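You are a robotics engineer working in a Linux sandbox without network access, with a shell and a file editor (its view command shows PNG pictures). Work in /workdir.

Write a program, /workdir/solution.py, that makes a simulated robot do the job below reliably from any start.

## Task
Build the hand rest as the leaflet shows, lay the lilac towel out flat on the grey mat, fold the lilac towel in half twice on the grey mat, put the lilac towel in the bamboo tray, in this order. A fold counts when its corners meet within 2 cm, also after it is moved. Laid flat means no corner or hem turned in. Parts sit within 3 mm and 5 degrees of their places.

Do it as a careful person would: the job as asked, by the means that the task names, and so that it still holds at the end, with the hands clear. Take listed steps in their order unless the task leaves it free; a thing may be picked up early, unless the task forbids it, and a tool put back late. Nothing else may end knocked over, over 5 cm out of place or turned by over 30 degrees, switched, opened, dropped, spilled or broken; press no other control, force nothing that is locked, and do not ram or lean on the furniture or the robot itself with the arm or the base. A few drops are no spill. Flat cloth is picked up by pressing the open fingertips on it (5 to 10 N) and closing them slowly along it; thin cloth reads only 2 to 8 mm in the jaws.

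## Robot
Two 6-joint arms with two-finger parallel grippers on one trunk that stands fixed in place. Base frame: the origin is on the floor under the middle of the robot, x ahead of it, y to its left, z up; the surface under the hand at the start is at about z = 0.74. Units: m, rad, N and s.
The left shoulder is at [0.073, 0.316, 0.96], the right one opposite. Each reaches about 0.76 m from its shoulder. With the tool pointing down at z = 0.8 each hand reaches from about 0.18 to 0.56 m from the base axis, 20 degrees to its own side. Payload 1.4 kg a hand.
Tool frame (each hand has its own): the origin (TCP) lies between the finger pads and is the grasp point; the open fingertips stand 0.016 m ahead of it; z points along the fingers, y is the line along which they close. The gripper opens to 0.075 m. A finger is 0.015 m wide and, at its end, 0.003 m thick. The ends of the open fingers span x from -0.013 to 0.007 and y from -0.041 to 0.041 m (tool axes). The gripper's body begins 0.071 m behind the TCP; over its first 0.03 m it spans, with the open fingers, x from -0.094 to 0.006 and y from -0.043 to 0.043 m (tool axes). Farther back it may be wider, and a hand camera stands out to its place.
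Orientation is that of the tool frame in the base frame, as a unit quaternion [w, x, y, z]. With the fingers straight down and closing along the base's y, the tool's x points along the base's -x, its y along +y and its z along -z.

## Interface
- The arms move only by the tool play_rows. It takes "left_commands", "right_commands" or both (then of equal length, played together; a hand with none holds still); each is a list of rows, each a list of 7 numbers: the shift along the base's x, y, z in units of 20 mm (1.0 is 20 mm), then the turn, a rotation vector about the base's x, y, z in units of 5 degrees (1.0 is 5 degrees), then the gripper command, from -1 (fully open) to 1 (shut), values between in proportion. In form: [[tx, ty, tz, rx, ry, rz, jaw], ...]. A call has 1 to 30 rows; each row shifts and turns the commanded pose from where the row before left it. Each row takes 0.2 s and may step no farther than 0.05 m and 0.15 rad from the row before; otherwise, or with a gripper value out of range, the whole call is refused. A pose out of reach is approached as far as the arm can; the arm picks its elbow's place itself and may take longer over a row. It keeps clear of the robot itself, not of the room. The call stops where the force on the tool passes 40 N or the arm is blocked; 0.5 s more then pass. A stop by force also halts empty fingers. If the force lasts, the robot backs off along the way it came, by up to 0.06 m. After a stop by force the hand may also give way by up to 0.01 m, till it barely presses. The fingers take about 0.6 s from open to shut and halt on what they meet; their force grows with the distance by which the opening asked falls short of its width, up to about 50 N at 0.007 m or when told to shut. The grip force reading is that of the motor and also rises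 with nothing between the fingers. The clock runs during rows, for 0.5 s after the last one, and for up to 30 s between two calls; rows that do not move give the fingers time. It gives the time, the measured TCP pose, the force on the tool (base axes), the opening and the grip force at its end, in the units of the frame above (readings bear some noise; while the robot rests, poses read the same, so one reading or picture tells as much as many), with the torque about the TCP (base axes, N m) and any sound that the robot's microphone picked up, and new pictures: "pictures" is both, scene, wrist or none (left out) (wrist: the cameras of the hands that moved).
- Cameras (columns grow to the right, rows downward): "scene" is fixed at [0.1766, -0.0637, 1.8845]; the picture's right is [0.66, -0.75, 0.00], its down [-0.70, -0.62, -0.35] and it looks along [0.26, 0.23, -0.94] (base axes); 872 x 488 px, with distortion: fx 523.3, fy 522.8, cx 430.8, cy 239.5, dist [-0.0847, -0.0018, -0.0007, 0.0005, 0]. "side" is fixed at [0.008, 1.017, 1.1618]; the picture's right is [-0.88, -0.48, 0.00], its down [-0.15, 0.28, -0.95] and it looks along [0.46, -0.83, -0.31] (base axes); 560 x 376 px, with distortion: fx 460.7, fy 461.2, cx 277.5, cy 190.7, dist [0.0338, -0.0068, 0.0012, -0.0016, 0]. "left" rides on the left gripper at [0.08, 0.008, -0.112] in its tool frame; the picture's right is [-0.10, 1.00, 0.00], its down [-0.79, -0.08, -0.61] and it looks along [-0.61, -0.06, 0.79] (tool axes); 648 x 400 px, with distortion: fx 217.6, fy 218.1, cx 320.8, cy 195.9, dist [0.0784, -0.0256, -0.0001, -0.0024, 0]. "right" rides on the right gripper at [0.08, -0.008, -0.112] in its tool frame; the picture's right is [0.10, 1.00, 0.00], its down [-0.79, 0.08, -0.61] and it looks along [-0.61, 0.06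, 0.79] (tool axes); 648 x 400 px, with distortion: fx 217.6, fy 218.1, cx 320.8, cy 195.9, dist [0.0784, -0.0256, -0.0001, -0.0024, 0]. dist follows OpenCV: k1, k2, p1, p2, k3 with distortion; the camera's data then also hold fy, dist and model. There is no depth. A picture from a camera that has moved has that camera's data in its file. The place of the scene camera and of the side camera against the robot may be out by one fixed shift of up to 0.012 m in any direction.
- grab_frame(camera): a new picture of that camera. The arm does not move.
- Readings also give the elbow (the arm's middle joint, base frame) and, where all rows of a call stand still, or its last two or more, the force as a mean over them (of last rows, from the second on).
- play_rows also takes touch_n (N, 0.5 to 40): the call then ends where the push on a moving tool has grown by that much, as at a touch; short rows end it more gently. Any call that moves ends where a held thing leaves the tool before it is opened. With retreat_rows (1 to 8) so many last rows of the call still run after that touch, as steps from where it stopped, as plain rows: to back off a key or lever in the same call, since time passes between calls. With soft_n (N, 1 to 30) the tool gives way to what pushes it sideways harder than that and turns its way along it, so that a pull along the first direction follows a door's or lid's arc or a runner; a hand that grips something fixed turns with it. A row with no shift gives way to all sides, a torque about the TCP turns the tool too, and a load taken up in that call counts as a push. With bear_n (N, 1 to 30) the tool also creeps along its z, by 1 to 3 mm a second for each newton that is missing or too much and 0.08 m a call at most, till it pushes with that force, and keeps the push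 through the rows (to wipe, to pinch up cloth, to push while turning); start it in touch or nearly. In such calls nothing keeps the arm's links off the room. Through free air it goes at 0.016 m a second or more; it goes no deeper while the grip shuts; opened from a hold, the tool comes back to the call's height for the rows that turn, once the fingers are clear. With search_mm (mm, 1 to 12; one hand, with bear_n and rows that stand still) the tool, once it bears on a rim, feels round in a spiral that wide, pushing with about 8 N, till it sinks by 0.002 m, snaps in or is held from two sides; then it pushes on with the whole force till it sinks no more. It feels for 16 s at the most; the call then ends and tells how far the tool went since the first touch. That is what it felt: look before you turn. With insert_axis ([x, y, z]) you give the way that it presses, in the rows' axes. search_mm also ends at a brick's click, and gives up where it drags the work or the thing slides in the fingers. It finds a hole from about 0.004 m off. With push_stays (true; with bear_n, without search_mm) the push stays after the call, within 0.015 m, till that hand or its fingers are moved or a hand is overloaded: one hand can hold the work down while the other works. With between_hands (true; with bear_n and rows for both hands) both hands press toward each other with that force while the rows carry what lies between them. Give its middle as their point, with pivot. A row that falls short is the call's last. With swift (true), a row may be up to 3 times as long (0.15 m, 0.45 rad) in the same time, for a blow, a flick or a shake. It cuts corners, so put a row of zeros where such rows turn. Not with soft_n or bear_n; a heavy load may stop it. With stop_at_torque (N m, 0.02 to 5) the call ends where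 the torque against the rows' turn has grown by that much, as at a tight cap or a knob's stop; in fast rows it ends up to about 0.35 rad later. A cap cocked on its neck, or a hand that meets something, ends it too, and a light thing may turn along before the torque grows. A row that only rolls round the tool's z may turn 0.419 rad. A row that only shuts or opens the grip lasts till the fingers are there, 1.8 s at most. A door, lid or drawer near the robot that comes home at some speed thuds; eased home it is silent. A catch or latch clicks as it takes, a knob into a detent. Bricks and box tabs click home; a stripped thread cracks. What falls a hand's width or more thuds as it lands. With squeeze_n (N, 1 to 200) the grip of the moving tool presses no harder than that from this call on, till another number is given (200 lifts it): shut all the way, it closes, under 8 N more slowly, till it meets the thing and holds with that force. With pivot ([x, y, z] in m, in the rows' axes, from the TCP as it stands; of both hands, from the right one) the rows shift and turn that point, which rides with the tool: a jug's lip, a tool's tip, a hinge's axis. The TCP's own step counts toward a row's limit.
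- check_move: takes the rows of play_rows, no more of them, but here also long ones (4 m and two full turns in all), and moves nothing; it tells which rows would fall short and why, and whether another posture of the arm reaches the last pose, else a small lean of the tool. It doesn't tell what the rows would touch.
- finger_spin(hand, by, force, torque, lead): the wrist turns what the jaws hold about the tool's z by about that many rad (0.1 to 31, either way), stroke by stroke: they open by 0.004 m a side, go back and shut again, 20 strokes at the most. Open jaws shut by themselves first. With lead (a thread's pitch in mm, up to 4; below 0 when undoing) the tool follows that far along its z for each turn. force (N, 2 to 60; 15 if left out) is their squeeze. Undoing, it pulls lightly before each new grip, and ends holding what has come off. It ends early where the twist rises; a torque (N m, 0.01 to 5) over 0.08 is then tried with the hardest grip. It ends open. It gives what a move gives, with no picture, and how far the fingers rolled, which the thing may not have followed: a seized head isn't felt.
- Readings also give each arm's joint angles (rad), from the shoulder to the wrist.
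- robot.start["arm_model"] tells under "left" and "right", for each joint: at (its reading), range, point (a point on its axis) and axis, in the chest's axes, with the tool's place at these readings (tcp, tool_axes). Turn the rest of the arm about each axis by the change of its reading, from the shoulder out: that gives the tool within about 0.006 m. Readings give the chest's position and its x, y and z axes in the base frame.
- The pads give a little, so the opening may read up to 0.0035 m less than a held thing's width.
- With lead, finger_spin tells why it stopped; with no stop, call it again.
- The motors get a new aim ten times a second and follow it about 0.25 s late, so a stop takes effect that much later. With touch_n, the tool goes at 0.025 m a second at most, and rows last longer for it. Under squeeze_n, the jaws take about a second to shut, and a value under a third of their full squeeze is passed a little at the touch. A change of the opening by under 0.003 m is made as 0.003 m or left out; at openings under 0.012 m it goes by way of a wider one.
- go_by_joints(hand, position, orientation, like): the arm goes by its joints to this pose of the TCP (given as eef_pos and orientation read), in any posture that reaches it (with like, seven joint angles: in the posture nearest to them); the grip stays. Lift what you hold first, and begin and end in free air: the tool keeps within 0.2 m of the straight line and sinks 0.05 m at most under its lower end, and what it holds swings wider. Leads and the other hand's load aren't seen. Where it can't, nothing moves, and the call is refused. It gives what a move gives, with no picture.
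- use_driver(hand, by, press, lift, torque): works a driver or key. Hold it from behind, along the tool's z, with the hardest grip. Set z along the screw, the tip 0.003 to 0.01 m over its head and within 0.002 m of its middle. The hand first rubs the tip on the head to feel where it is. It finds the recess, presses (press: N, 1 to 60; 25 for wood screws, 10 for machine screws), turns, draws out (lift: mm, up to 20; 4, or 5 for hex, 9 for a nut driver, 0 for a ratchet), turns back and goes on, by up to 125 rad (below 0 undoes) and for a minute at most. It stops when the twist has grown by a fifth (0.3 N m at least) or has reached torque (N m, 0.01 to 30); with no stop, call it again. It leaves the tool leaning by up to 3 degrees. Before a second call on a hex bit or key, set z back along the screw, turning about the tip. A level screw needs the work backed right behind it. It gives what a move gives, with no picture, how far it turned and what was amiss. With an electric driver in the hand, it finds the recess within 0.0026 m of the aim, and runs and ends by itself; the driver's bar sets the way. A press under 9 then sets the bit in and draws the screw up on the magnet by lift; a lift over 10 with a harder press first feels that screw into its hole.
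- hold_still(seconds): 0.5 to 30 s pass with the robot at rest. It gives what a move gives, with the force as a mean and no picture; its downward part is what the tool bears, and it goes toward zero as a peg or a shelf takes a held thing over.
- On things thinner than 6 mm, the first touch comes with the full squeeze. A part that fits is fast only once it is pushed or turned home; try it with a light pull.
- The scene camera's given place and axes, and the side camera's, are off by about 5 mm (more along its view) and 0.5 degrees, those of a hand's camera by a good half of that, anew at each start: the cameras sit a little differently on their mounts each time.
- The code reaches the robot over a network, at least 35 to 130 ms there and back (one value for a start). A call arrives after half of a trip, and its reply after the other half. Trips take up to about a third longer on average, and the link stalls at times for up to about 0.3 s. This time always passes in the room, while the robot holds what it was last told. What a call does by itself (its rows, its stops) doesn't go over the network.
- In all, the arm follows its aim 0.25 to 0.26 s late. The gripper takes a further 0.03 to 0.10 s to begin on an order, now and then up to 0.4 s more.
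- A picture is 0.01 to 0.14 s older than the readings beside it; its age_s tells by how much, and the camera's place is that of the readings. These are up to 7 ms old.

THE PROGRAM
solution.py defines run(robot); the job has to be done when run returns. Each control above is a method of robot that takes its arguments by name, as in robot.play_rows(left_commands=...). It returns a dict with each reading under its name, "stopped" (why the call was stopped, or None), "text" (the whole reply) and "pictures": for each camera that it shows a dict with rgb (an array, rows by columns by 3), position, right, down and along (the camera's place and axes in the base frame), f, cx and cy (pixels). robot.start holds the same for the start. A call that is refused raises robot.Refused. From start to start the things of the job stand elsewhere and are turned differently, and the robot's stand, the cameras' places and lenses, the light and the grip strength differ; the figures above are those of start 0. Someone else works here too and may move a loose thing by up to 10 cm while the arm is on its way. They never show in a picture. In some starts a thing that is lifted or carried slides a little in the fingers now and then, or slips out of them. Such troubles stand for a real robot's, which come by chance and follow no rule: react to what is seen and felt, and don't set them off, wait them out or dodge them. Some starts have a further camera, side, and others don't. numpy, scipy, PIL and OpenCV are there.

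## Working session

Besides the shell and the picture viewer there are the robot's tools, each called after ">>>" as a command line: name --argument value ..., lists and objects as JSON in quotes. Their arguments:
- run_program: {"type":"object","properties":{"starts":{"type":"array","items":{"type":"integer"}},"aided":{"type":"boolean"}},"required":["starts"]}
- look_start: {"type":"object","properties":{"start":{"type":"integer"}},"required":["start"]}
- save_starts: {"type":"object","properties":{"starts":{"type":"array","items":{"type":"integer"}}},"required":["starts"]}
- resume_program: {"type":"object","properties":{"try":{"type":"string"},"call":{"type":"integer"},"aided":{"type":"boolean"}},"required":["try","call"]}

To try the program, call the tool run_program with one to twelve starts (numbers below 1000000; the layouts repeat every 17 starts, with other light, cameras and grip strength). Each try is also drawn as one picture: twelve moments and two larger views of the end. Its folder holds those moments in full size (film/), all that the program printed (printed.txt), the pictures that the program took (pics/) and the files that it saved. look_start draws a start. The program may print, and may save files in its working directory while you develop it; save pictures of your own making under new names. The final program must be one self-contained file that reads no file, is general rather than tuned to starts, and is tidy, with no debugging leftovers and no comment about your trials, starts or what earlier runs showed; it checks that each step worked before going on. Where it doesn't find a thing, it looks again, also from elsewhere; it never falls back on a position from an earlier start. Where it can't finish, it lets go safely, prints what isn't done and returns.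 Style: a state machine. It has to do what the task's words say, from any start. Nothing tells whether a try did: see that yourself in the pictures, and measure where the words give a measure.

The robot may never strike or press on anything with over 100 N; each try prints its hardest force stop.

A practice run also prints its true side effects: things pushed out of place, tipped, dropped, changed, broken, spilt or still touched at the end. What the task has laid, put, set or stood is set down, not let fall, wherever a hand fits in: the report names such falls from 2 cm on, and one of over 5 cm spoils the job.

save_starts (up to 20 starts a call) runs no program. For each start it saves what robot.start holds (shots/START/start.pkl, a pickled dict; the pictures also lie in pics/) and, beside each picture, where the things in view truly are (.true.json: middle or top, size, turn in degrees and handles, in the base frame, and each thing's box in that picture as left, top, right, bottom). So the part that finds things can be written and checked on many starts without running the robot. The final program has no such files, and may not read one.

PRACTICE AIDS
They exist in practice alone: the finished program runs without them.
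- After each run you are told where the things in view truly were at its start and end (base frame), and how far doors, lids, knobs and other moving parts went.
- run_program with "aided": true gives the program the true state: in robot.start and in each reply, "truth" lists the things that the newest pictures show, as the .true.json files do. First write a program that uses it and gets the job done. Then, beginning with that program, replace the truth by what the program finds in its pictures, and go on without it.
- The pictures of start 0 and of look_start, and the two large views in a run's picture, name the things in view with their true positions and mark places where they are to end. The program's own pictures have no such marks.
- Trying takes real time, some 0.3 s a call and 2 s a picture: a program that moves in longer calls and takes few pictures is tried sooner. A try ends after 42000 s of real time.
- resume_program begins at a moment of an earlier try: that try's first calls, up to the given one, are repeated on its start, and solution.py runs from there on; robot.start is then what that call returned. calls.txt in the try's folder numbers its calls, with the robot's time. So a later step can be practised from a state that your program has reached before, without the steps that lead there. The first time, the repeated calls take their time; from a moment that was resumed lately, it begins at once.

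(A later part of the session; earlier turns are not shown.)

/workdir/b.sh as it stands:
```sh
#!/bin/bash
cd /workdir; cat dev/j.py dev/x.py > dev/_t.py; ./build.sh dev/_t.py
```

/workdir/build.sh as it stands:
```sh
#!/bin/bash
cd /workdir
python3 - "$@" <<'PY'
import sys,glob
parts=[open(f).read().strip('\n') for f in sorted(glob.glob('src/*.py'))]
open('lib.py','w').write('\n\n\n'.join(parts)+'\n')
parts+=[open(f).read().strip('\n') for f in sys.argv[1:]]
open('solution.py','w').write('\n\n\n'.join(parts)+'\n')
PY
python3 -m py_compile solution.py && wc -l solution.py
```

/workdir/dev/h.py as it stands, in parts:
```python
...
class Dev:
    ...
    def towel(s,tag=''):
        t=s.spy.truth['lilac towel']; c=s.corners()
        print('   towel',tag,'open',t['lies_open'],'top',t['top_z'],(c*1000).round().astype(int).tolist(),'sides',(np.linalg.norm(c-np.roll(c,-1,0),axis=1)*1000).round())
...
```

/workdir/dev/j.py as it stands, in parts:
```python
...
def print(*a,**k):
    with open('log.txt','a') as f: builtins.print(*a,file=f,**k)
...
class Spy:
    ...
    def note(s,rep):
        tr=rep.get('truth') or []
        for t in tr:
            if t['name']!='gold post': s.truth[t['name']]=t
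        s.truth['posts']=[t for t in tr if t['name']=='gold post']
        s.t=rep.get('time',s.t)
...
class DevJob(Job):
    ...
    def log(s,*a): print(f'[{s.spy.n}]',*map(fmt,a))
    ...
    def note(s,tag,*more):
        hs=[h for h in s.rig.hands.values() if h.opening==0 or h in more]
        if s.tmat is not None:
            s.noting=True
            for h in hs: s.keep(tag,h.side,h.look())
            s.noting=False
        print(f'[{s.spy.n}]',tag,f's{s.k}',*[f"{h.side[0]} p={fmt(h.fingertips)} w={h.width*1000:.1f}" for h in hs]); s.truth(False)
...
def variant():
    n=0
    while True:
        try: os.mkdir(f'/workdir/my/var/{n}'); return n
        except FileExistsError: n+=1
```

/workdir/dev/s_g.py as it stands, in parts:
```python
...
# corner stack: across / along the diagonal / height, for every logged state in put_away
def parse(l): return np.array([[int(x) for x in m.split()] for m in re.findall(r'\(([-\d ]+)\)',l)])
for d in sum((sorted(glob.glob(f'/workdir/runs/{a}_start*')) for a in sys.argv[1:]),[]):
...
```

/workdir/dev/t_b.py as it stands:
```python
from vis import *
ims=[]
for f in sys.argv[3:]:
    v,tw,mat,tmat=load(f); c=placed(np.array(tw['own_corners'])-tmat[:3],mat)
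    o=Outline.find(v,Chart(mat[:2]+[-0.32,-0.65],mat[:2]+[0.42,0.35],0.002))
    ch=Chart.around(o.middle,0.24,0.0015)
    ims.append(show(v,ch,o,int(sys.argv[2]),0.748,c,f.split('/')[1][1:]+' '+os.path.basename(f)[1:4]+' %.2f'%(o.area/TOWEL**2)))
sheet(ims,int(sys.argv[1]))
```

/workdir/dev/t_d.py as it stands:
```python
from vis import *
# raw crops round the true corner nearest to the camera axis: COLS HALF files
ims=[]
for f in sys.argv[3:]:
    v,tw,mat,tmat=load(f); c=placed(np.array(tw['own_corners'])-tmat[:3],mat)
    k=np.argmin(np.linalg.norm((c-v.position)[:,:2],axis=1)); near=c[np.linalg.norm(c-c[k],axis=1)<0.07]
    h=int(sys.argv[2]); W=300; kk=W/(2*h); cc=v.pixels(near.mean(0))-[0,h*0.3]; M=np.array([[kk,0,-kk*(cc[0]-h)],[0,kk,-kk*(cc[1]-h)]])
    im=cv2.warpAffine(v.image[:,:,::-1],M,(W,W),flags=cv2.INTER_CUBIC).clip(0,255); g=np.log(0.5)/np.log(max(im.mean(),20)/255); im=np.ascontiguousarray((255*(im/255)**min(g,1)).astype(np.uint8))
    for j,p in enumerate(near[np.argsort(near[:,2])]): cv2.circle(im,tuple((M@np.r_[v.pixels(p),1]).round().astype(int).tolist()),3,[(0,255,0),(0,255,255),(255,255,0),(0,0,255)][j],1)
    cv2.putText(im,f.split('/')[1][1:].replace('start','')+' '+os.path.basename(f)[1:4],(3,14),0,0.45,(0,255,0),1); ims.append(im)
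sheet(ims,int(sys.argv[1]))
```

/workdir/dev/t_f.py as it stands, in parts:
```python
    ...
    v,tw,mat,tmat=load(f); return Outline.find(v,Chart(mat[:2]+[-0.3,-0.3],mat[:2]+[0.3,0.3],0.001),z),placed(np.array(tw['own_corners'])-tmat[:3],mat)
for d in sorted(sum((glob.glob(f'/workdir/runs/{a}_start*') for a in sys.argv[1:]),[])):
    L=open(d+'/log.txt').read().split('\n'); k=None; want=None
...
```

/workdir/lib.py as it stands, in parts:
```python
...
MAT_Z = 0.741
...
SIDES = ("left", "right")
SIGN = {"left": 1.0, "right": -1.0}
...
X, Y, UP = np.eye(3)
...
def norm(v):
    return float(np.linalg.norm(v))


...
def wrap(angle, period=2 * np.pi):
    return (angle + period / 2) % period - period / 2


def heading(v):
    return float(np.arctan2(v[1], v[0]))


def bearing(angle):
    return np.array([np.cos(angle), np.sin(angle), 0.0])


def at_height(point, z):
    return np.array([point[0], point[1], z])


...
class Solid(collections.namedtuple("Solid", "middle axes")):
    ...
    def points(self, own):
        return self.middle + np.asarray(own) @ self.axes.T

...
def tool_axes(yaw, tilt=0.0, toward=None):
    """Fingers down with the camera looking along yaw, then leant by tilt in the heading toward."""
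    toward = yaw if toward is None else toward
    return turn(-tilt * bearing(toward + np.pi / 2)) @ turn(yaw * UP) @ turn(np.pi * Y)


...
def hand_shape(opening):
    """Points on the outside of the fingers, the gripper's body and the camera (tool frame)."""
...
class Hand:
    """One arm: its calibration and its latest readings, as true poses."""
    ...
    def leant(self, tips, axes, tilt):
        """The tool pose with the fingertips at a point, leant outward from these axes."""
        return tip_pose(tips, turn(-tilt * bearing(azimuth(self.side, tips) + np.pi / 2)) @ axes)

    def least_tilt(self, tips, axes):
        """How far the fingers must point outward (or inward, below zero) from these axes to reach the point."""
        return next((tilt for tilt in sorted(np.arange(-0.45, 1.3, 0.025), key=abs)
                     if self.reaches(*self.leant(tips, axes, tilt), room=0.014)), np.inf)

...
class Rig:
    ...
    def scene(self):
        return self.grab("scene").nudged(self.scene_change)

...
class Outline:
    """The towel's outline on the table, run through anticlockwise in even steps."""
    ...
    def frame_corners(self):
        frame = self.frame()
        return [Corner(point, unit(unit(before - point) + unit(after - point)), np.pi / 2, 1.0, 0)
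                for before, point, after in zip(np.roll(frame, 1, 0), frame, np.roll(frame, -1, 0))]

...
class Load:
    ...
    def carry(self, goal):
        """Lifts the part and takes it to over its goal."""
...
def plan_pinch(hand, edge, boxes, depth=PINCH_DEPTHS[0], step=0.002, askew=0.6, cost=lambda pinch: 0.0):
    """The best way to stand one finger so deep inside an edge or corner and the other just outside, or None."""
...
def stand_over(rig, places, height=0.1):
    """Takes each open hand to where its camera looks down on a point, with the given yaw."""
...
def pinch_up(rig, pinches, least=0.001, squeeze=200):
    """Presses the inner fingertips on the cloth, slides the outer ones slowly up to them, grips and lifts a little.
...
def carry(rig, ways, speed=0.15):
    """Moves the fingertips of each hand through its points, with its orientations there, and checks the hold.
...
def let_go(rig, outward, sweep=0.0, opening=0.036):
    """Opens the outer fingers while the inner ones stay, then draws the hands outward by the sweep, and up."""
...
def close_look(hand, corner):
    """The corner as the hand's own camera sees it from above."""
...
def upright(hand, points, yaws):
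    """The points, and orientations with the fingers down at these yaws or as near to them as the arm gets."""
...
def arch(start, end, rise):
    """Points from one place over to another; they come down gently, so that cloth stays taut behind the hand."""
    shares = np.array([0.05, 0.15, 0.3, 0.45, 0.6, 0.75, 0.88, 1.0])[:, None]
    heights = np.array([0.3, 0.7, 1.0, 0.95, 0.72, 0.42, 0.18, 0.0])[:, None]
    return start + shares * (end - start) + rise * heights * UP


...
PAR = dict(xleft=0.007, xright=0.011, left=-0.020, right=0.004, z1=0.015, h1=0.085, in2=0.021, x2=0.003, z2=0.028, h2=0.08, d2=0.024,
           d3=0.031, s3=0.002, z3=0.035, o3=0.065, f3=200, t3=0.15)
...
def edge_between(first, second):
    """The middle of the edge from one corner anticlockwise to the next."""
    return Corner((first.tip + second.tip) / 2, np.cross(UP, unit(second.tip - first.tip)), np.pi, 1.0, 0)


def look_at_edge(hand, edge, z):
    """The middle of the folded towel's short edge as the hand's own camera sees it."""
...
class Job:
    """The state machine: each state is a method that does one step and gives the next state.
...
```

```bash
cd /workdir && cat > dev/t_g.py <<'E'
from vis import *
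h=Hand(None,'right')
for m in ((.512,-.05),(.512,.15),(.462,0),(.412,-.05),(.412,.1)):
    t=np.r_[m,0]+[.165,-.33,0]
    for d in (0.065,0.05):
      p=t+[d,-d,0.775]; out=[]
      for yaw in (0.78,0.4,0,-0.78):
        tl=h.least_tilt(p,tool_axes(yaw))
        if np.isfinite(tl):
            pts=h.leant(p,tool_axes(yaw),tl).points(hand_shape(0.01)); far=np.linalg.norm(pts-p,axis=1)>0.04
            out.append('y%.1f t%.2f low %.0f'%(yaw,tl,1000*(pts[far,2].min()-p[2])))
        else: out.append('inf')
      print(m,d,out)
E
python3 dev/t_g.py; grep -n "call\|T open" runs/074_start22/log.txt | sed -n '/first_fold/,$p' | cut -c1-130 | head -12
```

```text
(0.512, -0.05) 0.065 ['y0.8 t0.85 low 13', 'y0.4 t0.90 low 0', 'y0.0 t0.93 low -10', 'y-0.8 t0.90 low -1']
(0.512, -0.05) 0.05 ['y0.8 t0.78 low 17', 'y0.4 t0.83 low 11', 'y0.0 t0.83 low 5', 'y-0.8 t0.83 low 11']
(0.512, 0.15) 0.065 ['y0.8 t0.83 low 14', 'y0.4 t0.85 low 2', 'y0.0 t0.85 low 2', 'y-0.8 t0.80 low 16']
(0.512, 0.15) 0.05 ['y0.8 t0.78 low 18', 'y0.4 t0.80 low 9', 'y0.0 t0.80 low 9', 'y-0.8 t0.75 low 18']
(0.462, 0) 0.065 ['y0.8 t0.60 low 24', 'y0.4 t0.65 low 24', 'y0.0 t0.65 low 28', 'y-0.8 t0.63 low 25']
(0.462, 0) 0.05 ['y0.8 t0.53 low 27', 'y0.4 t0.58 low 27', 'y0.0 t0.60 low 30', 'y-0.8 t0.55 low 27']
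(0.412, -0.05) 0.065 ['y0.8 t0.43 low 27', 'y0.4 t0.48 low 30', 'y0.0 t0.50 low 32', 'y-0.8 t0.48 low 31']
(0.412, -0.05) 0.05 ['y0.8 t0.35 low 28', 'y0.4 t0.40 low 32', 'y0.0 t0.43 low 34', 'y-0.8 t0.40 low 33']
(0.412, 0.1) 0.065 ['y0.8 t0.40 low 30', 'y0.4 t0.43 low 33', 'y0.0 t0.43 low 36', 'y-0.8 t0.40 low 30']
(0.412, 0.1) 0.05 ['y0.8 t0.33 low 31', 'y0.4 t0.38 low 35', 'y0.0 t0.38 low 37', 'y-0.8 t0.33 low 30']
146:== first_fold call 246 t=367.7 real=711
155:     T open 0.97 (561 135 755) (583 -133 750) (299 -161 747) (283 116 754) gaps [269, 395, 278, 285, 390, 277]
158:     T open 0.47 (292 103 761) (308 -154 752) (300 -162 744) (283 117 753) gaps [257, 265, 16, 11, 272, 279]
159:== survey_towel call 273 t=402.6 real=831
163:     T open 0.49 (279 111 754) (302 -165 762) (300 -162 746) (283 118 753) gaps [276, 273, 8, 3, 283, 280]
164:== second_fold call 275 t=407.3 real=836
173:     T open 0.47 (278 111 758) (302 -165 762) (300 -162 746) (284 118 756) gaps [276, 273, 9, 3, 283, 280]
176:     T open 0.25 (307 -161 766) (303 -164 763) (300 -162 746) (319 -156 772) gaps [4, 7, 12, 3, 17, 19]
178:== survey_towel call 291 t=433.0 real=943
182:     T open 0.26 (306 -165 759) (300 -168 757) (300 -162 745) (313 -159 764) gaps [6, 6, 8, 6, 15, 13]
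183:== put_away call 293 t=439.5 real=951
189:     T open 0.22 (306 -164 783) (301 -163 776) (300 -162 759) (312 -154 792) gaps [5, 6, 11, 1, 14, 14]
```

```bash
cd /workdir && rm -rf my/var/* && cat > dev/x.py <<'E'
DevJob.MOST_TRIES=dict(Job.MOST_TRIES,spread_towel=0,unfold_towel=0,put_away=1,second_fold=1,first_fold=2,survey_parts=16)
_r=Outline.is_rectangle
Outline.is_rectangle=lambda s,d,w,t: _r(s,d,w,t if d>0.2 else t+0.012)
V=[dict(h=0.045,d=0.028,st=0.008),dict(h=0.075,d=0.028,st=0.008)][variant()%2]
def fold_again(rig, towel, boxes):
    near_right, far_right, far_left, near_left = towel.frame_corners()
    target, edge = edge_between(far_left, near_left), edge_between(near_right, far_right)
    def plan(hand, edge):
        return plan_pinch(hand, edge, boxes, PAR["d2"], 0.005, 0.0, lambda pinch: 2 * abs(wrap(pinch.yaw)))
    def cost(hand):
        pinch = plan(hand, edge)
        return pinch.cost + 1.5 * abs(hand.least_tilt(target.tip + 0.03 * (target.inward + UP), tool_axes(0.0))) if pinch else np.inf
    hand = min(rig.hands.values(), key=cost)
    target = look_at_edge(hand, target, 0.749)
    pinch = plan(hand, look_at_edge(hand, edge, 0.749))
    pinch_up(rig, [pinch], 0.0032)
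    points = arch(hand.fingertips - 0.01 * UP, at_height(target.tip + PAR["in2"] * target.inward -0.005*X, MAT_Z + PAR["z2"]), PAR["h2"])
    spin = wrap(heading(-target.inward) - heading(pinch.inward))
    carry(rig, {hand: (points, [tool_axes(pinch.yaw + spin * share, pinch.tilt * (1 - share))
                                for share in np.linspace(0, 1, len(points))])}, speed=0.12)
    rig.note("folded")
    let_go(rig, {hand: -target.inward})
def put_in_tray(rig, towel, tray, mat, boxes):
    LOG('variant',V)
    hand, corner = rig.right, towel.frame_corners()[1]
    pinch=plan_pinch(hand,corner,boxes,V['d'],V['st'],0.15)
    stand_over(rig,{hand:(pinch.point,pinch.yaw)})
    corner=close_look(hand,corner._replace(score=0.3))
    pinch=plan_pinch(hand,corner,boxes,V['d'],V['st'],0.15); LOG('pinch',pinch.point,pinch.yaw,pinch.tilt)
    pinch_up(rig,[pinch])
    d=bearing(tray.yaw-np.pi/4); L=lambda s,z,o=0: at_height(tray.middle+s*d+o*np.cross(d,UP),MAT_Z+z)
    h=V['h']
    pts=list(np.linspace(hand.fingertips+0.01*UP,L(-0.21,0.035,0.015),4))+[L(-0.17,h,0.012),L(-0.1,h+0.01,0.005)]
    carry(rig,{hand:upright(hand,np.array(pts),pinch.yaw)},speed=0.08); rig.note('rim'); rig.scene()
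    pts=[L(-0.05,h+0.01),L(0,h),L(0.05,0.04),L(0.09,0.03)]
    carry(rig,{hand:upright(hand,np.array(pts),pinch.yaw)},speed=0.08); rig.note('down')
    let_go(rig,{hand:0*X})
E
./b.sh
```

```text
2453 solution.py
```

>>> resume_program --try "074_start22" --call 273 --aided true

```text
start 22: the program ran to its end; ended at 440 s after 20 calls; force stops 0; side effects: none; picture: runs/075_start22/film.png
truly, at the start (base frame, m): hand rest foot middle [0.508, 0.223, 0.75], turned -34.0 degrees; wrist cushion middle [0.545, 0.417, 0.76], turned 38.0 degrees; gold post middle [0.297, 0.236, 0.772], turned -71.0 degrees; gold post middle [0.324, 0.344, 0.772], turned -22.0 degrees; gold post middle [0.38, 0.306, 0.772], turned 90.0 degrees; lilac towel middle [0.369, -0.29, 0.759], its own corners [[0.456, -0.215, 0.743], [0.41, -0.335, 0.743], [0.414, -0.399, 0.747], [0.248, -0.214, 0.748]], 35% lying open; grey mat top [0.462, 0.0, 0.741], turned -90.0 degrees; tray top [0.627, -0.33, 0.745], turned -90.0 degrees; bamboo tray middle [0.627, -0.33, 0.752], turned -90.0 degrees
truly, at the end (base frame, m): hand rest foot middle [0.426, 0.485, 0.749], turned 26.0 degrees; wrist cushion middle [0.426, 0.485, 0.821], turned 26.0 degrees; gold post middle [0.364, 0.453, 0.779], turned -29.0 degrees; gold post middle [0.49, 0.516, 0.779], turned -3.0 degrees; gold post middle [0.427, 0.484, 0.779], turned 116.0 degrees; lilac towel middle [0.346, 0.052, 0.753], its own corners [[0.276, 0.12, 0.753], [0.271, 0.131, 0.751], [0.242, -0.007, 0.743], [0.277, 0.128, 0.749]], 33% lying open; grey mat top [0.462, 0.0, 0.741], turned -90.0 degrees; tray top [0.627, -0.33, 0.745], turned -90.0 degrees
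```

```bash
cd /workdir && grep -v "rectangle\|tray 0" runs/075_*/log.txt | cut -c1-150 | tail -32; python3 dev/t_b.py 5 360 runs/075_*/*scene.pkl
```

```text
resumed /workdir/my/state/22_402.6.pkl 402.9
== survey_towel call 273 t=402.9 real=0
   s1 area 0.51
     T open 0.49 (279 111 754) (302 -165 762) (300 -162 746) (283 118 753) gaps [276, 273, 8, 3, 283, 280]
== second_fold call 275 t=407.3 real=5
[277] edge right (352 129 745) (-9 -3 0) (64 -998 0)
[279] edge right (376 -167 745) (-3 -1 0) (-94 996 0)
[281] touch (376 -162 746)
[282] bear (376 -161 745)
[284] shut (374 -152 745)
[286] pinched s4 r p=(374 -149 756) w=3.3
     T open 0.48 (280 110 755) (303 -165 766) (302 -163 748) (283 117 753) gaps [275, 273, 7, 2, 282, 280]
[288] off (-2 -0 1)
[289] folded s5 r p=(347 108 770) w=2.6
     T open 0.33 (280 111 754) (278 121 765) (248 -16 743) (283 118 753) gaps [10, 131, 7, 140, 5, 138]
== survey_towel call 291 t=433.6 real=98
   s6 area 0.34
     T open 0.33 (280 111 753) (275 122 751) (247 -16 743) (281 119 749) gaps 
Not done: lay the towel out flat, fold the towel once, fold the towel again, put the towel in the tray
```

View /workdir/my/a.png

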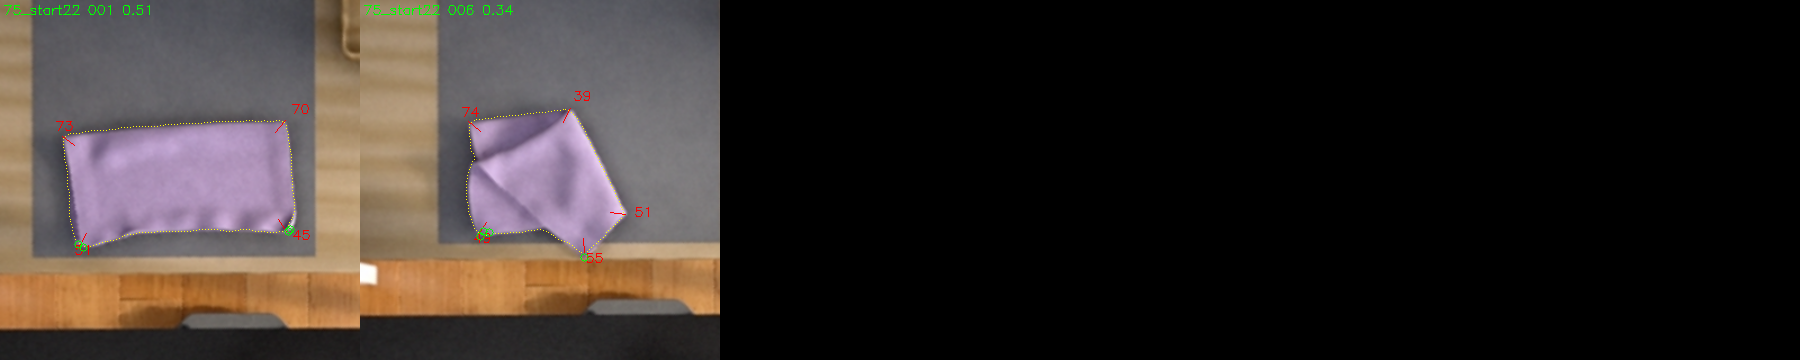

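```bash
cd /workdir && rm -rf my/var/* && sed -i 's/PAR\["d2"\], 0.005/0.034, 0.005/; s/PAR\["in2"\] \* target/0.024 * target/' dev/x.py && ./b.sh
```

```text
2453 solution.py
```

>>> resume_program --try "074_start22" --call 273 --aided true

```text
start 22: the program ran to its end; ended at 475 s after 40 calls; force stops 0; side effects: none; picture: runs/076_start22/film.png
truly, at the start (base frame, m): hand rest foot middle [0.508, 0.223, 0.75], turned -34.0 degrees; wrist cushion middle [0.545, 0.417, 0.76], turned 38.0 degrees; gold post middle [0.297, 0.236, 0.772], turned -71.0 degrees; gold post middle [0.324, 0.344, 0.772], turned -22.0 degrees; gold post middle [0.38, 0.306, 0.772], turned 90.0 degrees; lilac towel middle [0.369, -0.29, 0.759], its own corners [[0.456, -0.215, 0.743], [0.41, -0.335, 0.743], [0.414, -0.399, 0.747], [0.248, -0.214, 0.748]], 35% lying open; grey mat top [0.462, 0.0, 0.741], turned -90.0 degrees; tray top [0.627, -0.33, 0.745], turned -90.0 degrees; bamboo tray middle [0.627, -0.33, 0.752], turned -90.0 degrees
truly, at the end (base frame, m): hand rest foot middle [0.426, 0.485, 0.749], turned 26.0 degrees; wrist cushion middle [0.426, 0.485, 0.821], turned 26.0 degrees; gold post middle [0.364, 0.453, 0.779], turned -29.0 degrees; gold post middle [0.49, 0.516, 0.779], turned -3.0 degrees; gold post middle [0.427, 0.484, 0.779], turned 116.0 degrees; lilac towel middle [0.623, -0.351, 0.757], its own corners [[0.552, -0.294, 0.755], [0.544, -0.279, 0.748], [0.541, -0.303, 0.768], [0.555, -0.287, 0.752]], 28% lying open; grey mat top [0.462, 0.0, 0.741], turned -90.0 degrees; tray top [0.627, -0.33, 0.745], turned -90.0 degrees
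```

```bash
cd /workdir && grep -v "rectangle\|tray 0" runs/076_*/log.txt | cut -c1-150 | tail -26; python3 dev/t_b.py 5 360 runs/076_*/*scene.pkl
```

```text
[288] off (-0 -2 -0)
[289] folded s5 r p=(348 103 769) w=4.4
     T open 0.25 (280 111 754) (285 113 785) (286 93 784) (283 118 753) gaps [5, 18, 7, 20, 5, 25]
== survey_towel call 291 t=433.7 real=90
   s6 area 0.28
     T open 0.27 (280 112 753) (274 123 747) (283 107 765) (282 119 750) gaps [12, 5, 7, 18, 8, 12]
== put_away call 293 t=439.9 real=96
[293] variant {'h': 0.045, 'd': 0.028, 'st': 0.008}
[295] look right (448 10 745) (1 10 -0) 0.82
[295] pinch (424 24 749) 1.06 0.35
[297] touch (440 14 751)
[298] bear (440 15 750)
[300] shut (427 27 750)
[302] pinched s8 r p=(427 27 759) w=6.4
     T open 0.26 (280 112 753) (274 123 747) (283 106 765) (282 119 750) gaps [12, 6, 7, 19, 8, 13]
[304] off (1 -1 -1)
[305] rim s9 r p=(551 -271 795) w=6.2
     T open 0.25 (429 -163 752) (425 -153 747) (427 -171 765) (433 -157 750) gaps [10, 8, 7, 18, 8, 15]
[308] off (1 0 2)
[309] down s11 r p=(689 -400 773) w=6.2
     T open 0.27 (558 -302 755) (551 -288 748) (548 -311 768) (561 -295 752) gaps [15, 13, 7, 23, 12, 20]
== survey_towel call 311 t=469.9 real=223
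   s12 area 0.28
     T open 0.28 (558 -302 755) (550 -287 748) (547 -311 768) (561 -295 752) gaps [16, 14, 7, 24, 13, 21]
== check_tray call 313 t=475.2 real=229
[313] beyond -0.00485
```

View /workdir/my/a.png

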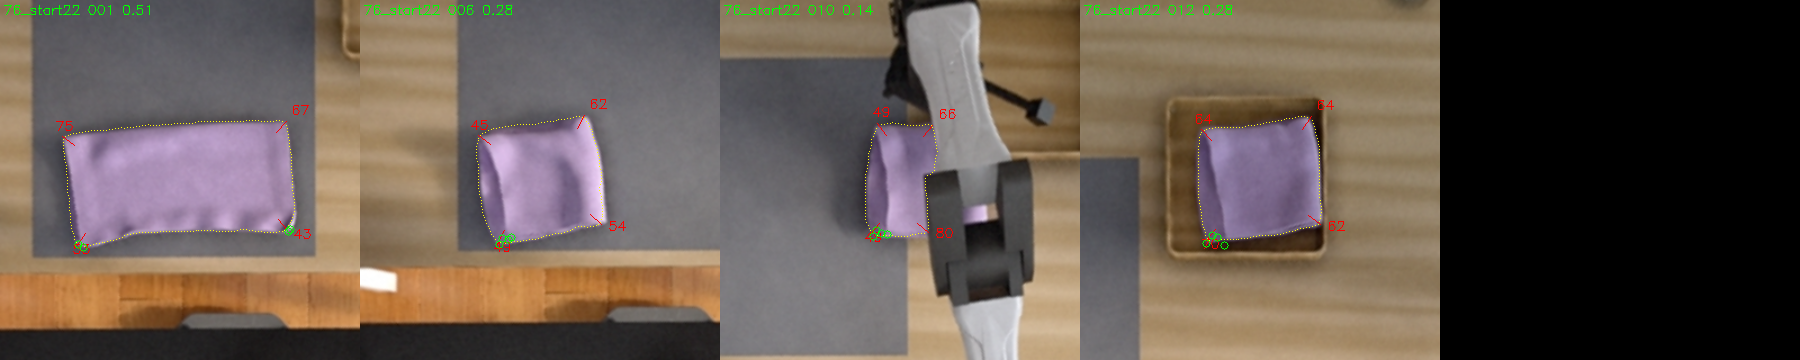

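```bash
cd /workdir && python3 dev/t_d.py 6 55 $(for d in runs/074_start{18,19,20,22,23,25,28,30,31}; do ls $d/*first_fold_left.pkl | tail -1;  ls $d/*first_fold_right.pkl | tail -1; done)
```

```text
(no output)
```

View /workdir/my/a.png

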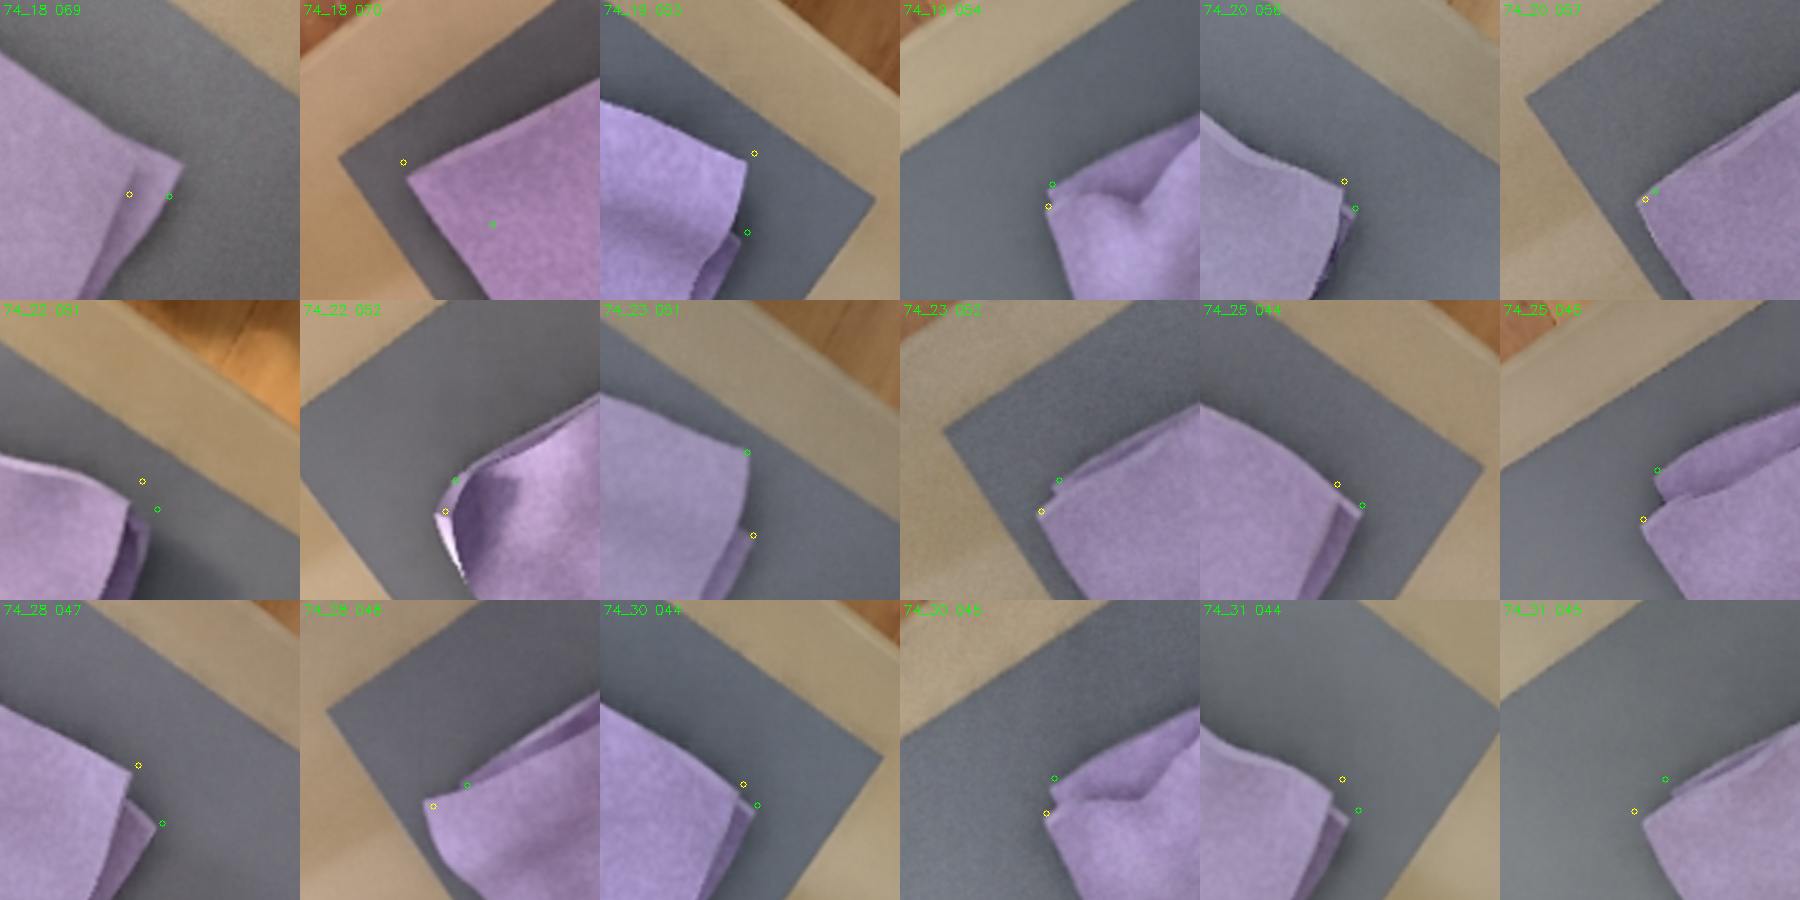

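```bash
cd /workdir && grep -A1 "folded\|open[0-9]\| up " runs/049_*/log.txt | grep -v "^--" | cut -c1-110; sed -n '/== spread_towel call 19/,/second_fold/p' runs/074_start27/log.txt | grep -v "rectangle\|tray 0\|bear\|touch" | cut -c1-200; grep -A1 " folded s" runs/074_start{18,19,23}/log.txt -h | grep -v "^--" | cut -c1-110 | awk 'NR%4==1||NR%4==2'
```

```text
[285] folded s2 l p=(249 104 756) w=2.5 r p=(244 -158 756) w=2.0
     T open 0.47 (245 -157 755) (234 -162 744) (233 124 744) (248 107 761) gaps [12, 281, 264, 286, 269, 22]
[288] open8 s4 l p=(243 108 756) w=7.3 r p=(241 -161 756) w=8.1
     T open 0.48 (241 -161 757) (234 -162 744) (233 124 744) (242 111 760) gaps [7, 285, 272, 286, 273, 15]
[291] open14 s6 l p=(241 110 756) w=14.6 r p=(238 -164 755) w=14.0
     T open 0.49 (237 -166 757) (234 -162 744) (233 124 744) (240 114 758) gaps [5, 290, 280, 286, 276, 12]
[294] open22 s8 l p=(239 113 756) w=22.4 r p=(235 -166 755) w=22.1
     T open 0.49 (235 -169 750) (234 -162 744) (233 124 744) (240 114 758) gaps [7, 293, 283, 286, 276, 12]
[297] open36 s10 l p=(234 117 756) w=36.4 r p=(232 -169 755) w=36.1
     T open 0.49 (236 -169 751) (234 -162 744) (233 124 744) (241 113 759) gaps [7, 293, 282, 286, 275, 13]
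[300] up s12 l p=(235 117 756) w=36.4 r p=(232 -169 755) w=36.1
     T open 0.49 (236 -169 751) (234 -162 744) (234 124 744) (241 113 759) gaps [7, 293, 282, 286, 275, 13]
== spread_towel call 198 t=305.0 real=441
[198] pair 0.507 0.264 (471 136 745) (255 5 745)
[201] look left (474 138 745) (3 3 0) 0.805
[202] look right (256 7 745) (1 1 0) 0.893
[208] shut (456 126 744) (278 1 744)
[211] pinched s28 l p=(456 127 752) w=2.2 r p=(278 1 753) w=2.4
     T open 0.47 (454 130 754) (441 -124 744) (440 -198 748) (273 1 763) gaps 
[213] off (1 -1 4) (2 3 1)
[215] hang s30 l p=(591 97 1062) w=1.9 r p=(592 -150 1059) w=2.4
     T open 0.1 (587 101 1063) (648 67 785) (588 -198 785) (582 -152 1070) gaps 
   !! 217 ['right hand out of reach, approached as far as the arm can: row 1 (row 1: the arm would meet the other arm; short by 0.004 m and 0.052 rad)']
[219] trouble s32 l p=(275 98 766) w=1.9 r p=(278 -154 770) w=2.3
     T open 0.93 (276 101 769) (552 109 744) (558 -189 745) (279 -155 781) gaps 
spread towel: a hand with the towel was stopped on its way
== recover call 219 t=335.5 real=578
== survey_towel call 222 t=345.8 real=599
   s33 area 1.01
     T open 0.98 (272 122 755) (553 108 744) (558 -189 745) (261 -167 751) gaps 
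== first_fold call 223 t=345.8 real=601
[225] look left (274 126 745) (-0 12 -0) 0.709
[226] look right (263 -170 745) (1 1 -0) 0.846
[228] look left (558 111 745) (-7 5 -0) 0.818
[229] look right (562 -190 745) (-4 0 -0) 0.904
[235] shut (545 91 745) (547 -173 743)
[238] pinched s39 l p=(545 92 751) w=2.5 r p=(547 -174 751) w=2.2
     T open 0.96 (272 122 755) (544 91 749) (547 -175 753) (262 -168 751) gaps [274, 404, 290, 266, 383, 285]
[240] off (7 -8 1) (7 7 1)
[242] folded s41 l p=(287 98 757) w=2.5 r p=(281 -159 757) w=2.0
     T open 0.42 (272 125 744) (286 94 756) (282 -158 758) (261 -168 747) gaps [34, 283, 293, 252, 263, 23]
== survey_towel call 250 t=381.4 real=723
   s46 area 0.56
     T open 0.54 (272 125 744) (219 120 753) (240 -169 754) (261 -169 745) gaps [52, 295, 294, 289, 292, 21]
== second_fold call 252 t=386.5 real=728
[350] folded s66 l p=(344 165 756) w=2.5 r p=(363 -96 757) w=1.4
     T open 0.47 (346 -106 744) (364 -97 760) (353 169 756) (338 183 745) gaps [20, 275, 289, 266, 281, 20]
[290] folded s50 l p=(354 84 760) w=1.9 r p=(349 -173 757) w=1.9
     T open 0.48 (350 -175 757) (339 -180 744) (341 106 745) (353 86 763) gaps [12, 281, 261, 286, 266, 23]
[268] folded s48 l p=(309 154 756) w=2.1 r p=(308 -113 757) w=2.0
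     T open 0.48 (309 -114 762) (296 -116 744) (294 173 745) (309 153 763) gaps [13, 286, 266, 289, 269, 25]
```

```bash
cd /workdir && python3 - <<'E'
import cv2,glob,numpy as np
rows=[]
for s in (27,23,22,30):
    fs=[sorted(glob.glob(f'runs/074_start{s}/*_folded_{h}.png'))[0] for h in ('left','right')]
    ims=[cv2.imread(f)[::-1,::-1] for f in fs]
    ims=[cv2.resize((255*(i/255.)**0.7).astype(np.uint8),(450,278)) for i in ims]
    for i,f in zip(ims,fs): cv2.putText(i,f[5:],(3,14),0,0.45,(0,255,0),1)
    rows.append(np.hstack(ims))
cv2.imwrite('my/a.png',np.vstack([np.hstack(rows[:2]),np.hstack(rows[2:])]))
E
```

```text
(no output)
```

View /workdir/my/a.png

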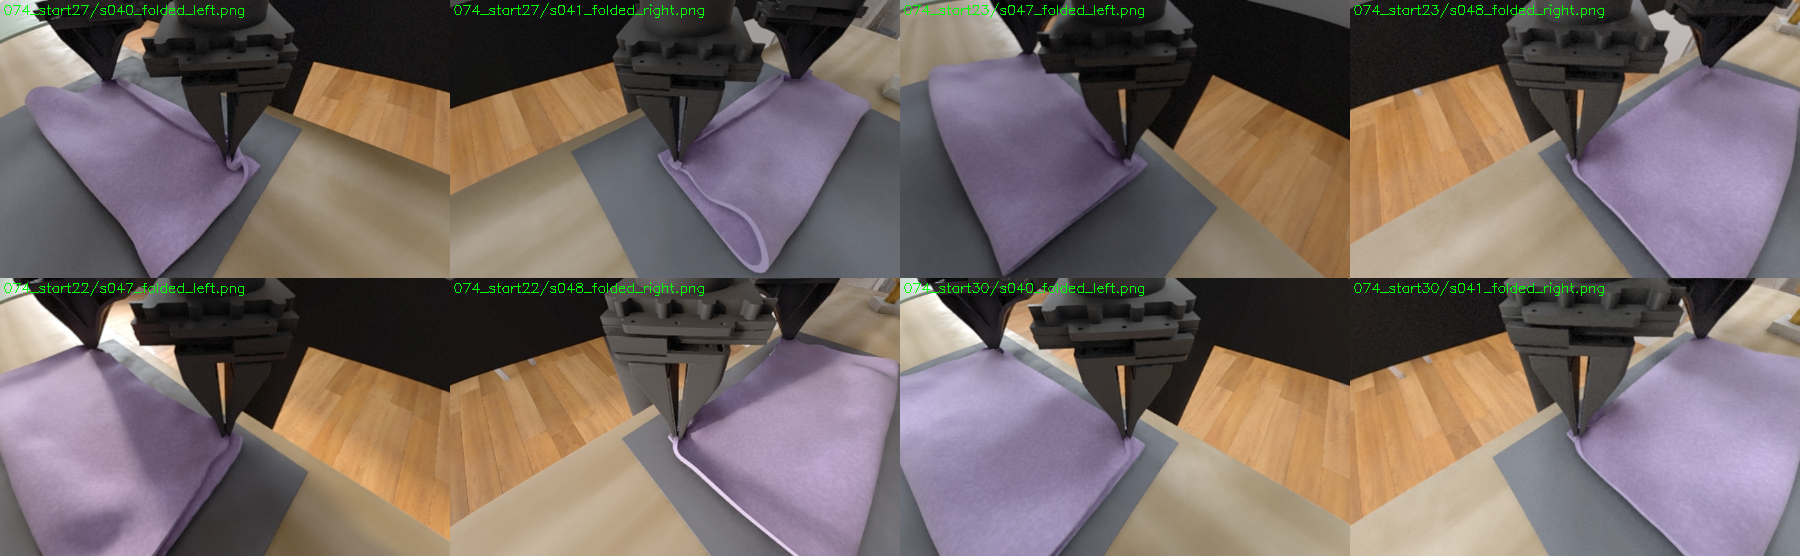

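```bash
cd /workdir && cat > dev/s_s.py <<'E'
from vis import *
import re
def parse(l): return np.array([[int(x) for x in m.split()] for m in re.findall(r'\(([-\d ]+)\)',l)])
rows=[]
for d in sorted(sum((glob.glob(f'/workdir/runs/{a}_start*') for a in sys.argv[1:]),[])):
    L=open(d+'/log.txt').read().split('\n'); st=None
    for i,l in enumerate(L):
        if l.startswith('== '): st=l.split()[1]
        if st=='first_fold' and ' pinched ' in l and ' l p' in l and ' r p' in l: pin=parse(l); pT=parse(L[i+1])
        if st=='first_fold' and ' off ' in l: off=parse(l)
        if st=='first_fold' and ' folded ' in l:
            P=parse(l); H=parse(L[i+1]); op=L[i+1].split()[2]
            j=next(j for j in range(i+2,len(L)) if L[j].startswith('     T open')); A=parse(L[j]); J=[];D=[];T=[]
            for s,side in enumerate(SIDES):
                o=np.argsort(-H[:,1]*SIGN[side])[:2]; t,b=o[np.argsort(-H[o,2])]; J.append((A[t]-H[t])[0]); D.append((A[t]-A[b])[:2]); T.append(t)
            sp=lambda p:norm(p[0]-p[1])
            rows.append((min(J),f"{d[-11:].replace('start','').strip('/'):7s} jump{J[0]:4d}{J[1]:4d} span {sp(pin):.0f} {sp(P)-sp(pin):3.0f} tips {sp(pT[T]):.0f} {sp(H[T]):.0f} offy {off[1][1]-off[0][1]:3d} x{off[0][0]:3d}{off[1][0]:3d} open {op} z {P[0][2]} T-B {D[0]} {D[1]}"))
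for r in sorted(rows): print(r[1])
E
python3 dev/s_s.py 047 048 052 074 | cut -c1-80
```

```text
074_27  jump -67 -42 span 266  -9 tips 266 252 offy  15 x  7  7 open 0.42 z 757 
074_18  jump -12 -42 span 260   2 tips 265 266 offy   8 x  1  7 open 0.47 z 756 
048_15  jump -18 -33 span 256  11 tips 266 268 offy   7 x  8  3 open 0.47 z 757 
052_0   jump -23 -33 span 264   3 tips 270 266 offy   5 x  2  5 open 0.47 z 764 
048_16  jump -23 -31 span 260  -1 tips 269 258 offy   5 x  6  4 open 0.46 z 756 
052_10  jump -31 -14 span 268   5 tips 271 272 offy   2 x  3  1 open 0.47 z 765 
074_23  jump -30 -11 span 269  -2 tips 275 267 offy   2 x  7  3 open 0.48 z 756 
048_4   jump -28  -8 span 266  -4 tips 269 264 offy   1 x  5  3 open 0.47 z 756 
074_19  jump -28  -8 span 264  -7 tips 268 261 offy   3 x  5  1 open 0.48 z 760 
052_11  jump -18 -25 span 268  -7 tips 271 260 offy   1 x  0  3 open 0.49 z 765 
048_2   jump -12 -24 span 263   0 tips 267 264 offy   3 x  2  6 open 0.48 z 757 
048_3   jump -23  -5 span 257   4 tips 260 259 offy   3 x  6 -2 open 0.5 z 757 T
074_28  jump -11 -21 span 256   7 tips 260 262 offy   3 x  0  7 open 0.48 z 757 
052_9   jump -20  -4 span 268  -3 tips 272 267 offy   0 x 15  1 open 0.51 z 771 
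052_12  jump -17 -19 span 266   2 tips 271 268 offy   5 x  0  1 open 0.5 z 763 T
047_12  jump -18  -2 span 271 -10 tips 270 261 offy   3 x 10  2 open 0.48 z 757 
052_4   jump -17 -14 span 267   4 tips 270 270 offy   1 x  0  4 open 0.49 z 764 
047_11  jump -11 -16 span 267  -6 tips 270 262 offy   3 x -1  2 open 0.52 z 756 
052_16  jump -15  -7 span 261   5 tips 269 266 offy   2 x  1 -1 open 0.49 z 765 
052_7   jump -15 -15 span 265   3 tips 267 268 offy   6 x  2  2 open 0.49 z 764 
047_5   jump -13 -13 span 266  -0 tips 273 267 offy   2 x  0  0 open 0.49 z 755 
074_22  jump -13  -6 span 267  -9 tips 269 258 offy   1 x -2  1 open 0.47 z 755 
047_1   jump -12  -7 span 264  -7 tips 266 266 offy   2 x  3  1 open 0.5 z 756 T
047_5   jump -12  -4 span 270  -3 tips 273 269 offy  -1 x  1  0 open 0.49 z 755 
074_20  jump -12  -8 span 265   1 tips 268 265 offy   1 x  2  0 open 0.49 z 757 
047_2   jump -11  -8 span 261   3 tips 269 268 offy   4 x  4  4 open 0.5 z 755 T
047_3   jump -11  -7 span 262   6 tips 268 269 offy   4 x -1 -1 open 0.5 z 756 T
048_6   jump  -9 -11 span 262   1 tips 270 263 offy   0 x  1  0 open 0.49 z 756 
048_7   jump -11  -7 span 271  -6 tips 271 263 offy   0 x  1  1 open 0.49 z 756 
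048_9   jump -11  -1 span 266  -5 tips 269 263 offy   0 x  0  1 open 0.49 z 755 
052_2   jump -11  -4 span 263   7 tips 269 272 offy  -1 x  1 -2 open 0.5 z 765 T
074_31  jump -11 -10 span 259   4 tips 270 269 offy  -1 x  1  0 open 0.5 z 757 T
074_32  jump -11  -7 span 257   5 tips 266 262 offy   3 x  1  1 open 0.49 z 758 
047_4   jump -10 -10 span 270  -1 tips 272 267 offy   2 x  6  1 open 0.48 z 757 
047_6   jump -10  -7 span 264  -3 tips 272 263 offy   1 x  2  0 open 0.49 z 757 
047_8   jump -10  -7 span 265  -2 tips 271 263 offy   2 x  0  0 open 0.49 z 756 
048_0   jump -10  -2 span 268  -4 tips 274 266 offy   0 x  1  2 open 0.48 z 755 
048_13  jump -10  -9 span 268  -2 tips 272 269 offy   2 x  1  0 open 0.48 z 754 
074_25  jump -10  -1 span 260   1 tips 267 262 offy   1 x  1  0 open 0.48 z 757 
047_14  jump  -9  -1 span 269  -4 tips 269 264 offy   0 x  0  0 open 0.49 z 755 
047_4   jump  -9  -7 span 267  -3 tips 272 265 offy   3 x  5  3 open 0.48 z 756 
048_1   jump  -9  -8 span 261   2 tips 267 270 offy   5 x  2  0 open 0.5 z 756 T
074_30  jump  -9  -7 span 264   2 tips 269 265 offy   0 x  0  2 open 0.49 z 756 
047_9   jump  -8  -7 span 268  -5 tips 272 263 offy   2 x  1  1 open 0.49 z 756 
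047_9   jump  -7  -6 span 267  -9 tips 270 260 offy   0 x  7  1 open 0.47 z 757 
```

```bash
cd /workdir && cp dev/x.py dev/x_apex.py && rm -rf my/var/* && cat > dev/x.py <<'E'
DevJob.MOST_TRIES=dict(Job.MOST_TRIES,spread_towel=0,unfold_towel=0,put_away=0,second_fold=0,first_fold=1,survey_parts=16)
_c=carry
def carry(rig,ways,speed=0.15):
    for a,b in ((0,2),(2,4),(4,6),(6,8)):
        _c(rig,{h:(w[0][a:b],w[1][a:b]) for h,w in ways.items()},speed); rig.note('mid')
E
./b.sh
```

```text
2421 solution.py
```

>>> resume_program --try "074_start27" --call 222 --aided true

```text
start 27: the program ran to its end; ended at 388 s after 38 calls; force stops 0; side effects: none; picture: runs/077_start27/film.png
truly, at the start (base frame, m): hand rest foot middle [0.406, 0.179, 0.75], turned -71.0 degrees; wrist cushion middle [0.452, 0.402, 0.76], turned 105.0 degrees; gold post middle [0.28, 0.196, 0.772], turned -83.0 degrees; gold post middle [0.315, 0.314, 0.772], turned 177.0 degrees; gold post middle [0.269, 0.285, 0.772], turned -50.0 degrees; lilac towel middle [0.335, -0.423, 0.76], its own corners [[0.387, -0.315, 0.743], [0.398, -0.442, 0.743], [0.424, -0.491, 0.746], [0.201, -0.398, 0.749]], 32% lying open; grey mat top [0.412, -0.05, 0.741], turned -90.0 degrees; tray top [0.577, -0.38, 0.745], turned -90.0 degrees; bamboo tray middle [0.577, -0.38, 0.752], turned -90.0 degrees
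truly, at the end (base frame, m): hand rest foot middle [0.507, 0.236, 0.749], turned 4.0 degrees; wrist cushion middle [0.507, 0.237, 0.821], turned -176.0 degrees; gold post middle [0.507, 0.236, 0.779], turned -65.0 degrees; gold post middle [0.577, 0.241, 0.779], turned -85.0 degrees; gold post middle [0.437, 0.231, 0.779], turned -55.0 degrees; lilac towel middle [0.353, -0.029, 0.748], its own corners [[0.288, 0.124, 0.748], [0.286, 0.114, 0.76], [0.279, -0.175, 0.758], [0.279, -0.169, 0.749]], 50% lying open; grey mat top [0.412, -0.05, 0.741], turned -90.0 degrees; tray top [0.577, -0.38, 0.745], turned -90.0 degrees
```

```bash
cd /workdir && grep "pinched\|mid\|off\|T open" runs/077_*/log.txt | cut -c1-100; cat > dev/t_h.py <<'E'
import cv2,glob,sys,numpy as np
ims=[]
for f in sys.argv[2:]:
    i=cv2.imread(f)[::-1,::-1][50:,40:-40]; i=cv2.resize((255*(i/255.)**0.7).astype(np.uint8),(450,278)); cv2.putText(i,f[5:],(3,14),0,0.45,(0,255,0),1); ims.append(i)
c=int(sys.argv[1])
while len(ims)%c: ims.append(ims[0]*0)
cv2.imwrite('my/a.png',np.vstack([np.hstack(ims[i:i+c]) for i in range(0,len(ims),c)]))
E
python3 dev/t_h.py 4 runs/077_*/*mid_left.png runs/077_*/*mid_right.png
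```

```text
     T open 0.98 (272 122 755) (553 108 744) (558 -189 745) (261 -167 751) gaps 
[238] pinched s7 l p=(545 94 751) w=2.3 r p=(547 -172 750) w=2.2
     T open 0.97 (272 122 755) (544 94 751) (546 -174 753) (262 -168 751) gaps [274, 403, 290, 268, 
[240] off (-3 1 -1) (-3 -1 -2)
[242] mid s9 l p=(502 96 802) w=2.2 r p=(503 -172 800) w=2.0
     T open 0.79 (272 122 755) (500 94 802) (501 -172 803) (262 -168 751) gaps [230, 372, 290, 266, 
[244] off (-0 1 -3) (-1 1 0)
[246] mid s11 l p=(426 100 826) w=2.2 r p=(423 -169 828) w=2.0
     T open 0.62 (272 122 755) (423 97 825) (422 -167 830) (262 -168 751) gaps [154, 326, 290, 264, 
[248] off (1 -1 2) (3 0 -1)
[250] mid s13 l p=(348 102 790) w=2.2 r p=(345 -168 787) w=2.0
     T open 0.54 (272 122 755) (345 98 790) (344 -166 789) (262 -168 751) gaps [77, 297, 290, 264, 2
[252] off (-0 2 1) (-0 0 2)
[254] mid s15 l p=(280 108 757) w=2.2 r p=(274 -166 758) w=2.0
     T open 0.49 (272 124 749) (277 105 757) (274 -165 759) (262 -168 748) gaps [19, 289, 292, 270, 
     T open 0.49 (272 124 749) (277 105 757) (274 -165 759) (261 -168 748) gaps [19, 289, 292, 270, 
     T open 0.5 (272 125 748) (269 115 760) (262 -174 758) (262 -168 749) gaps [10, 299, 293, 289, 2
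```

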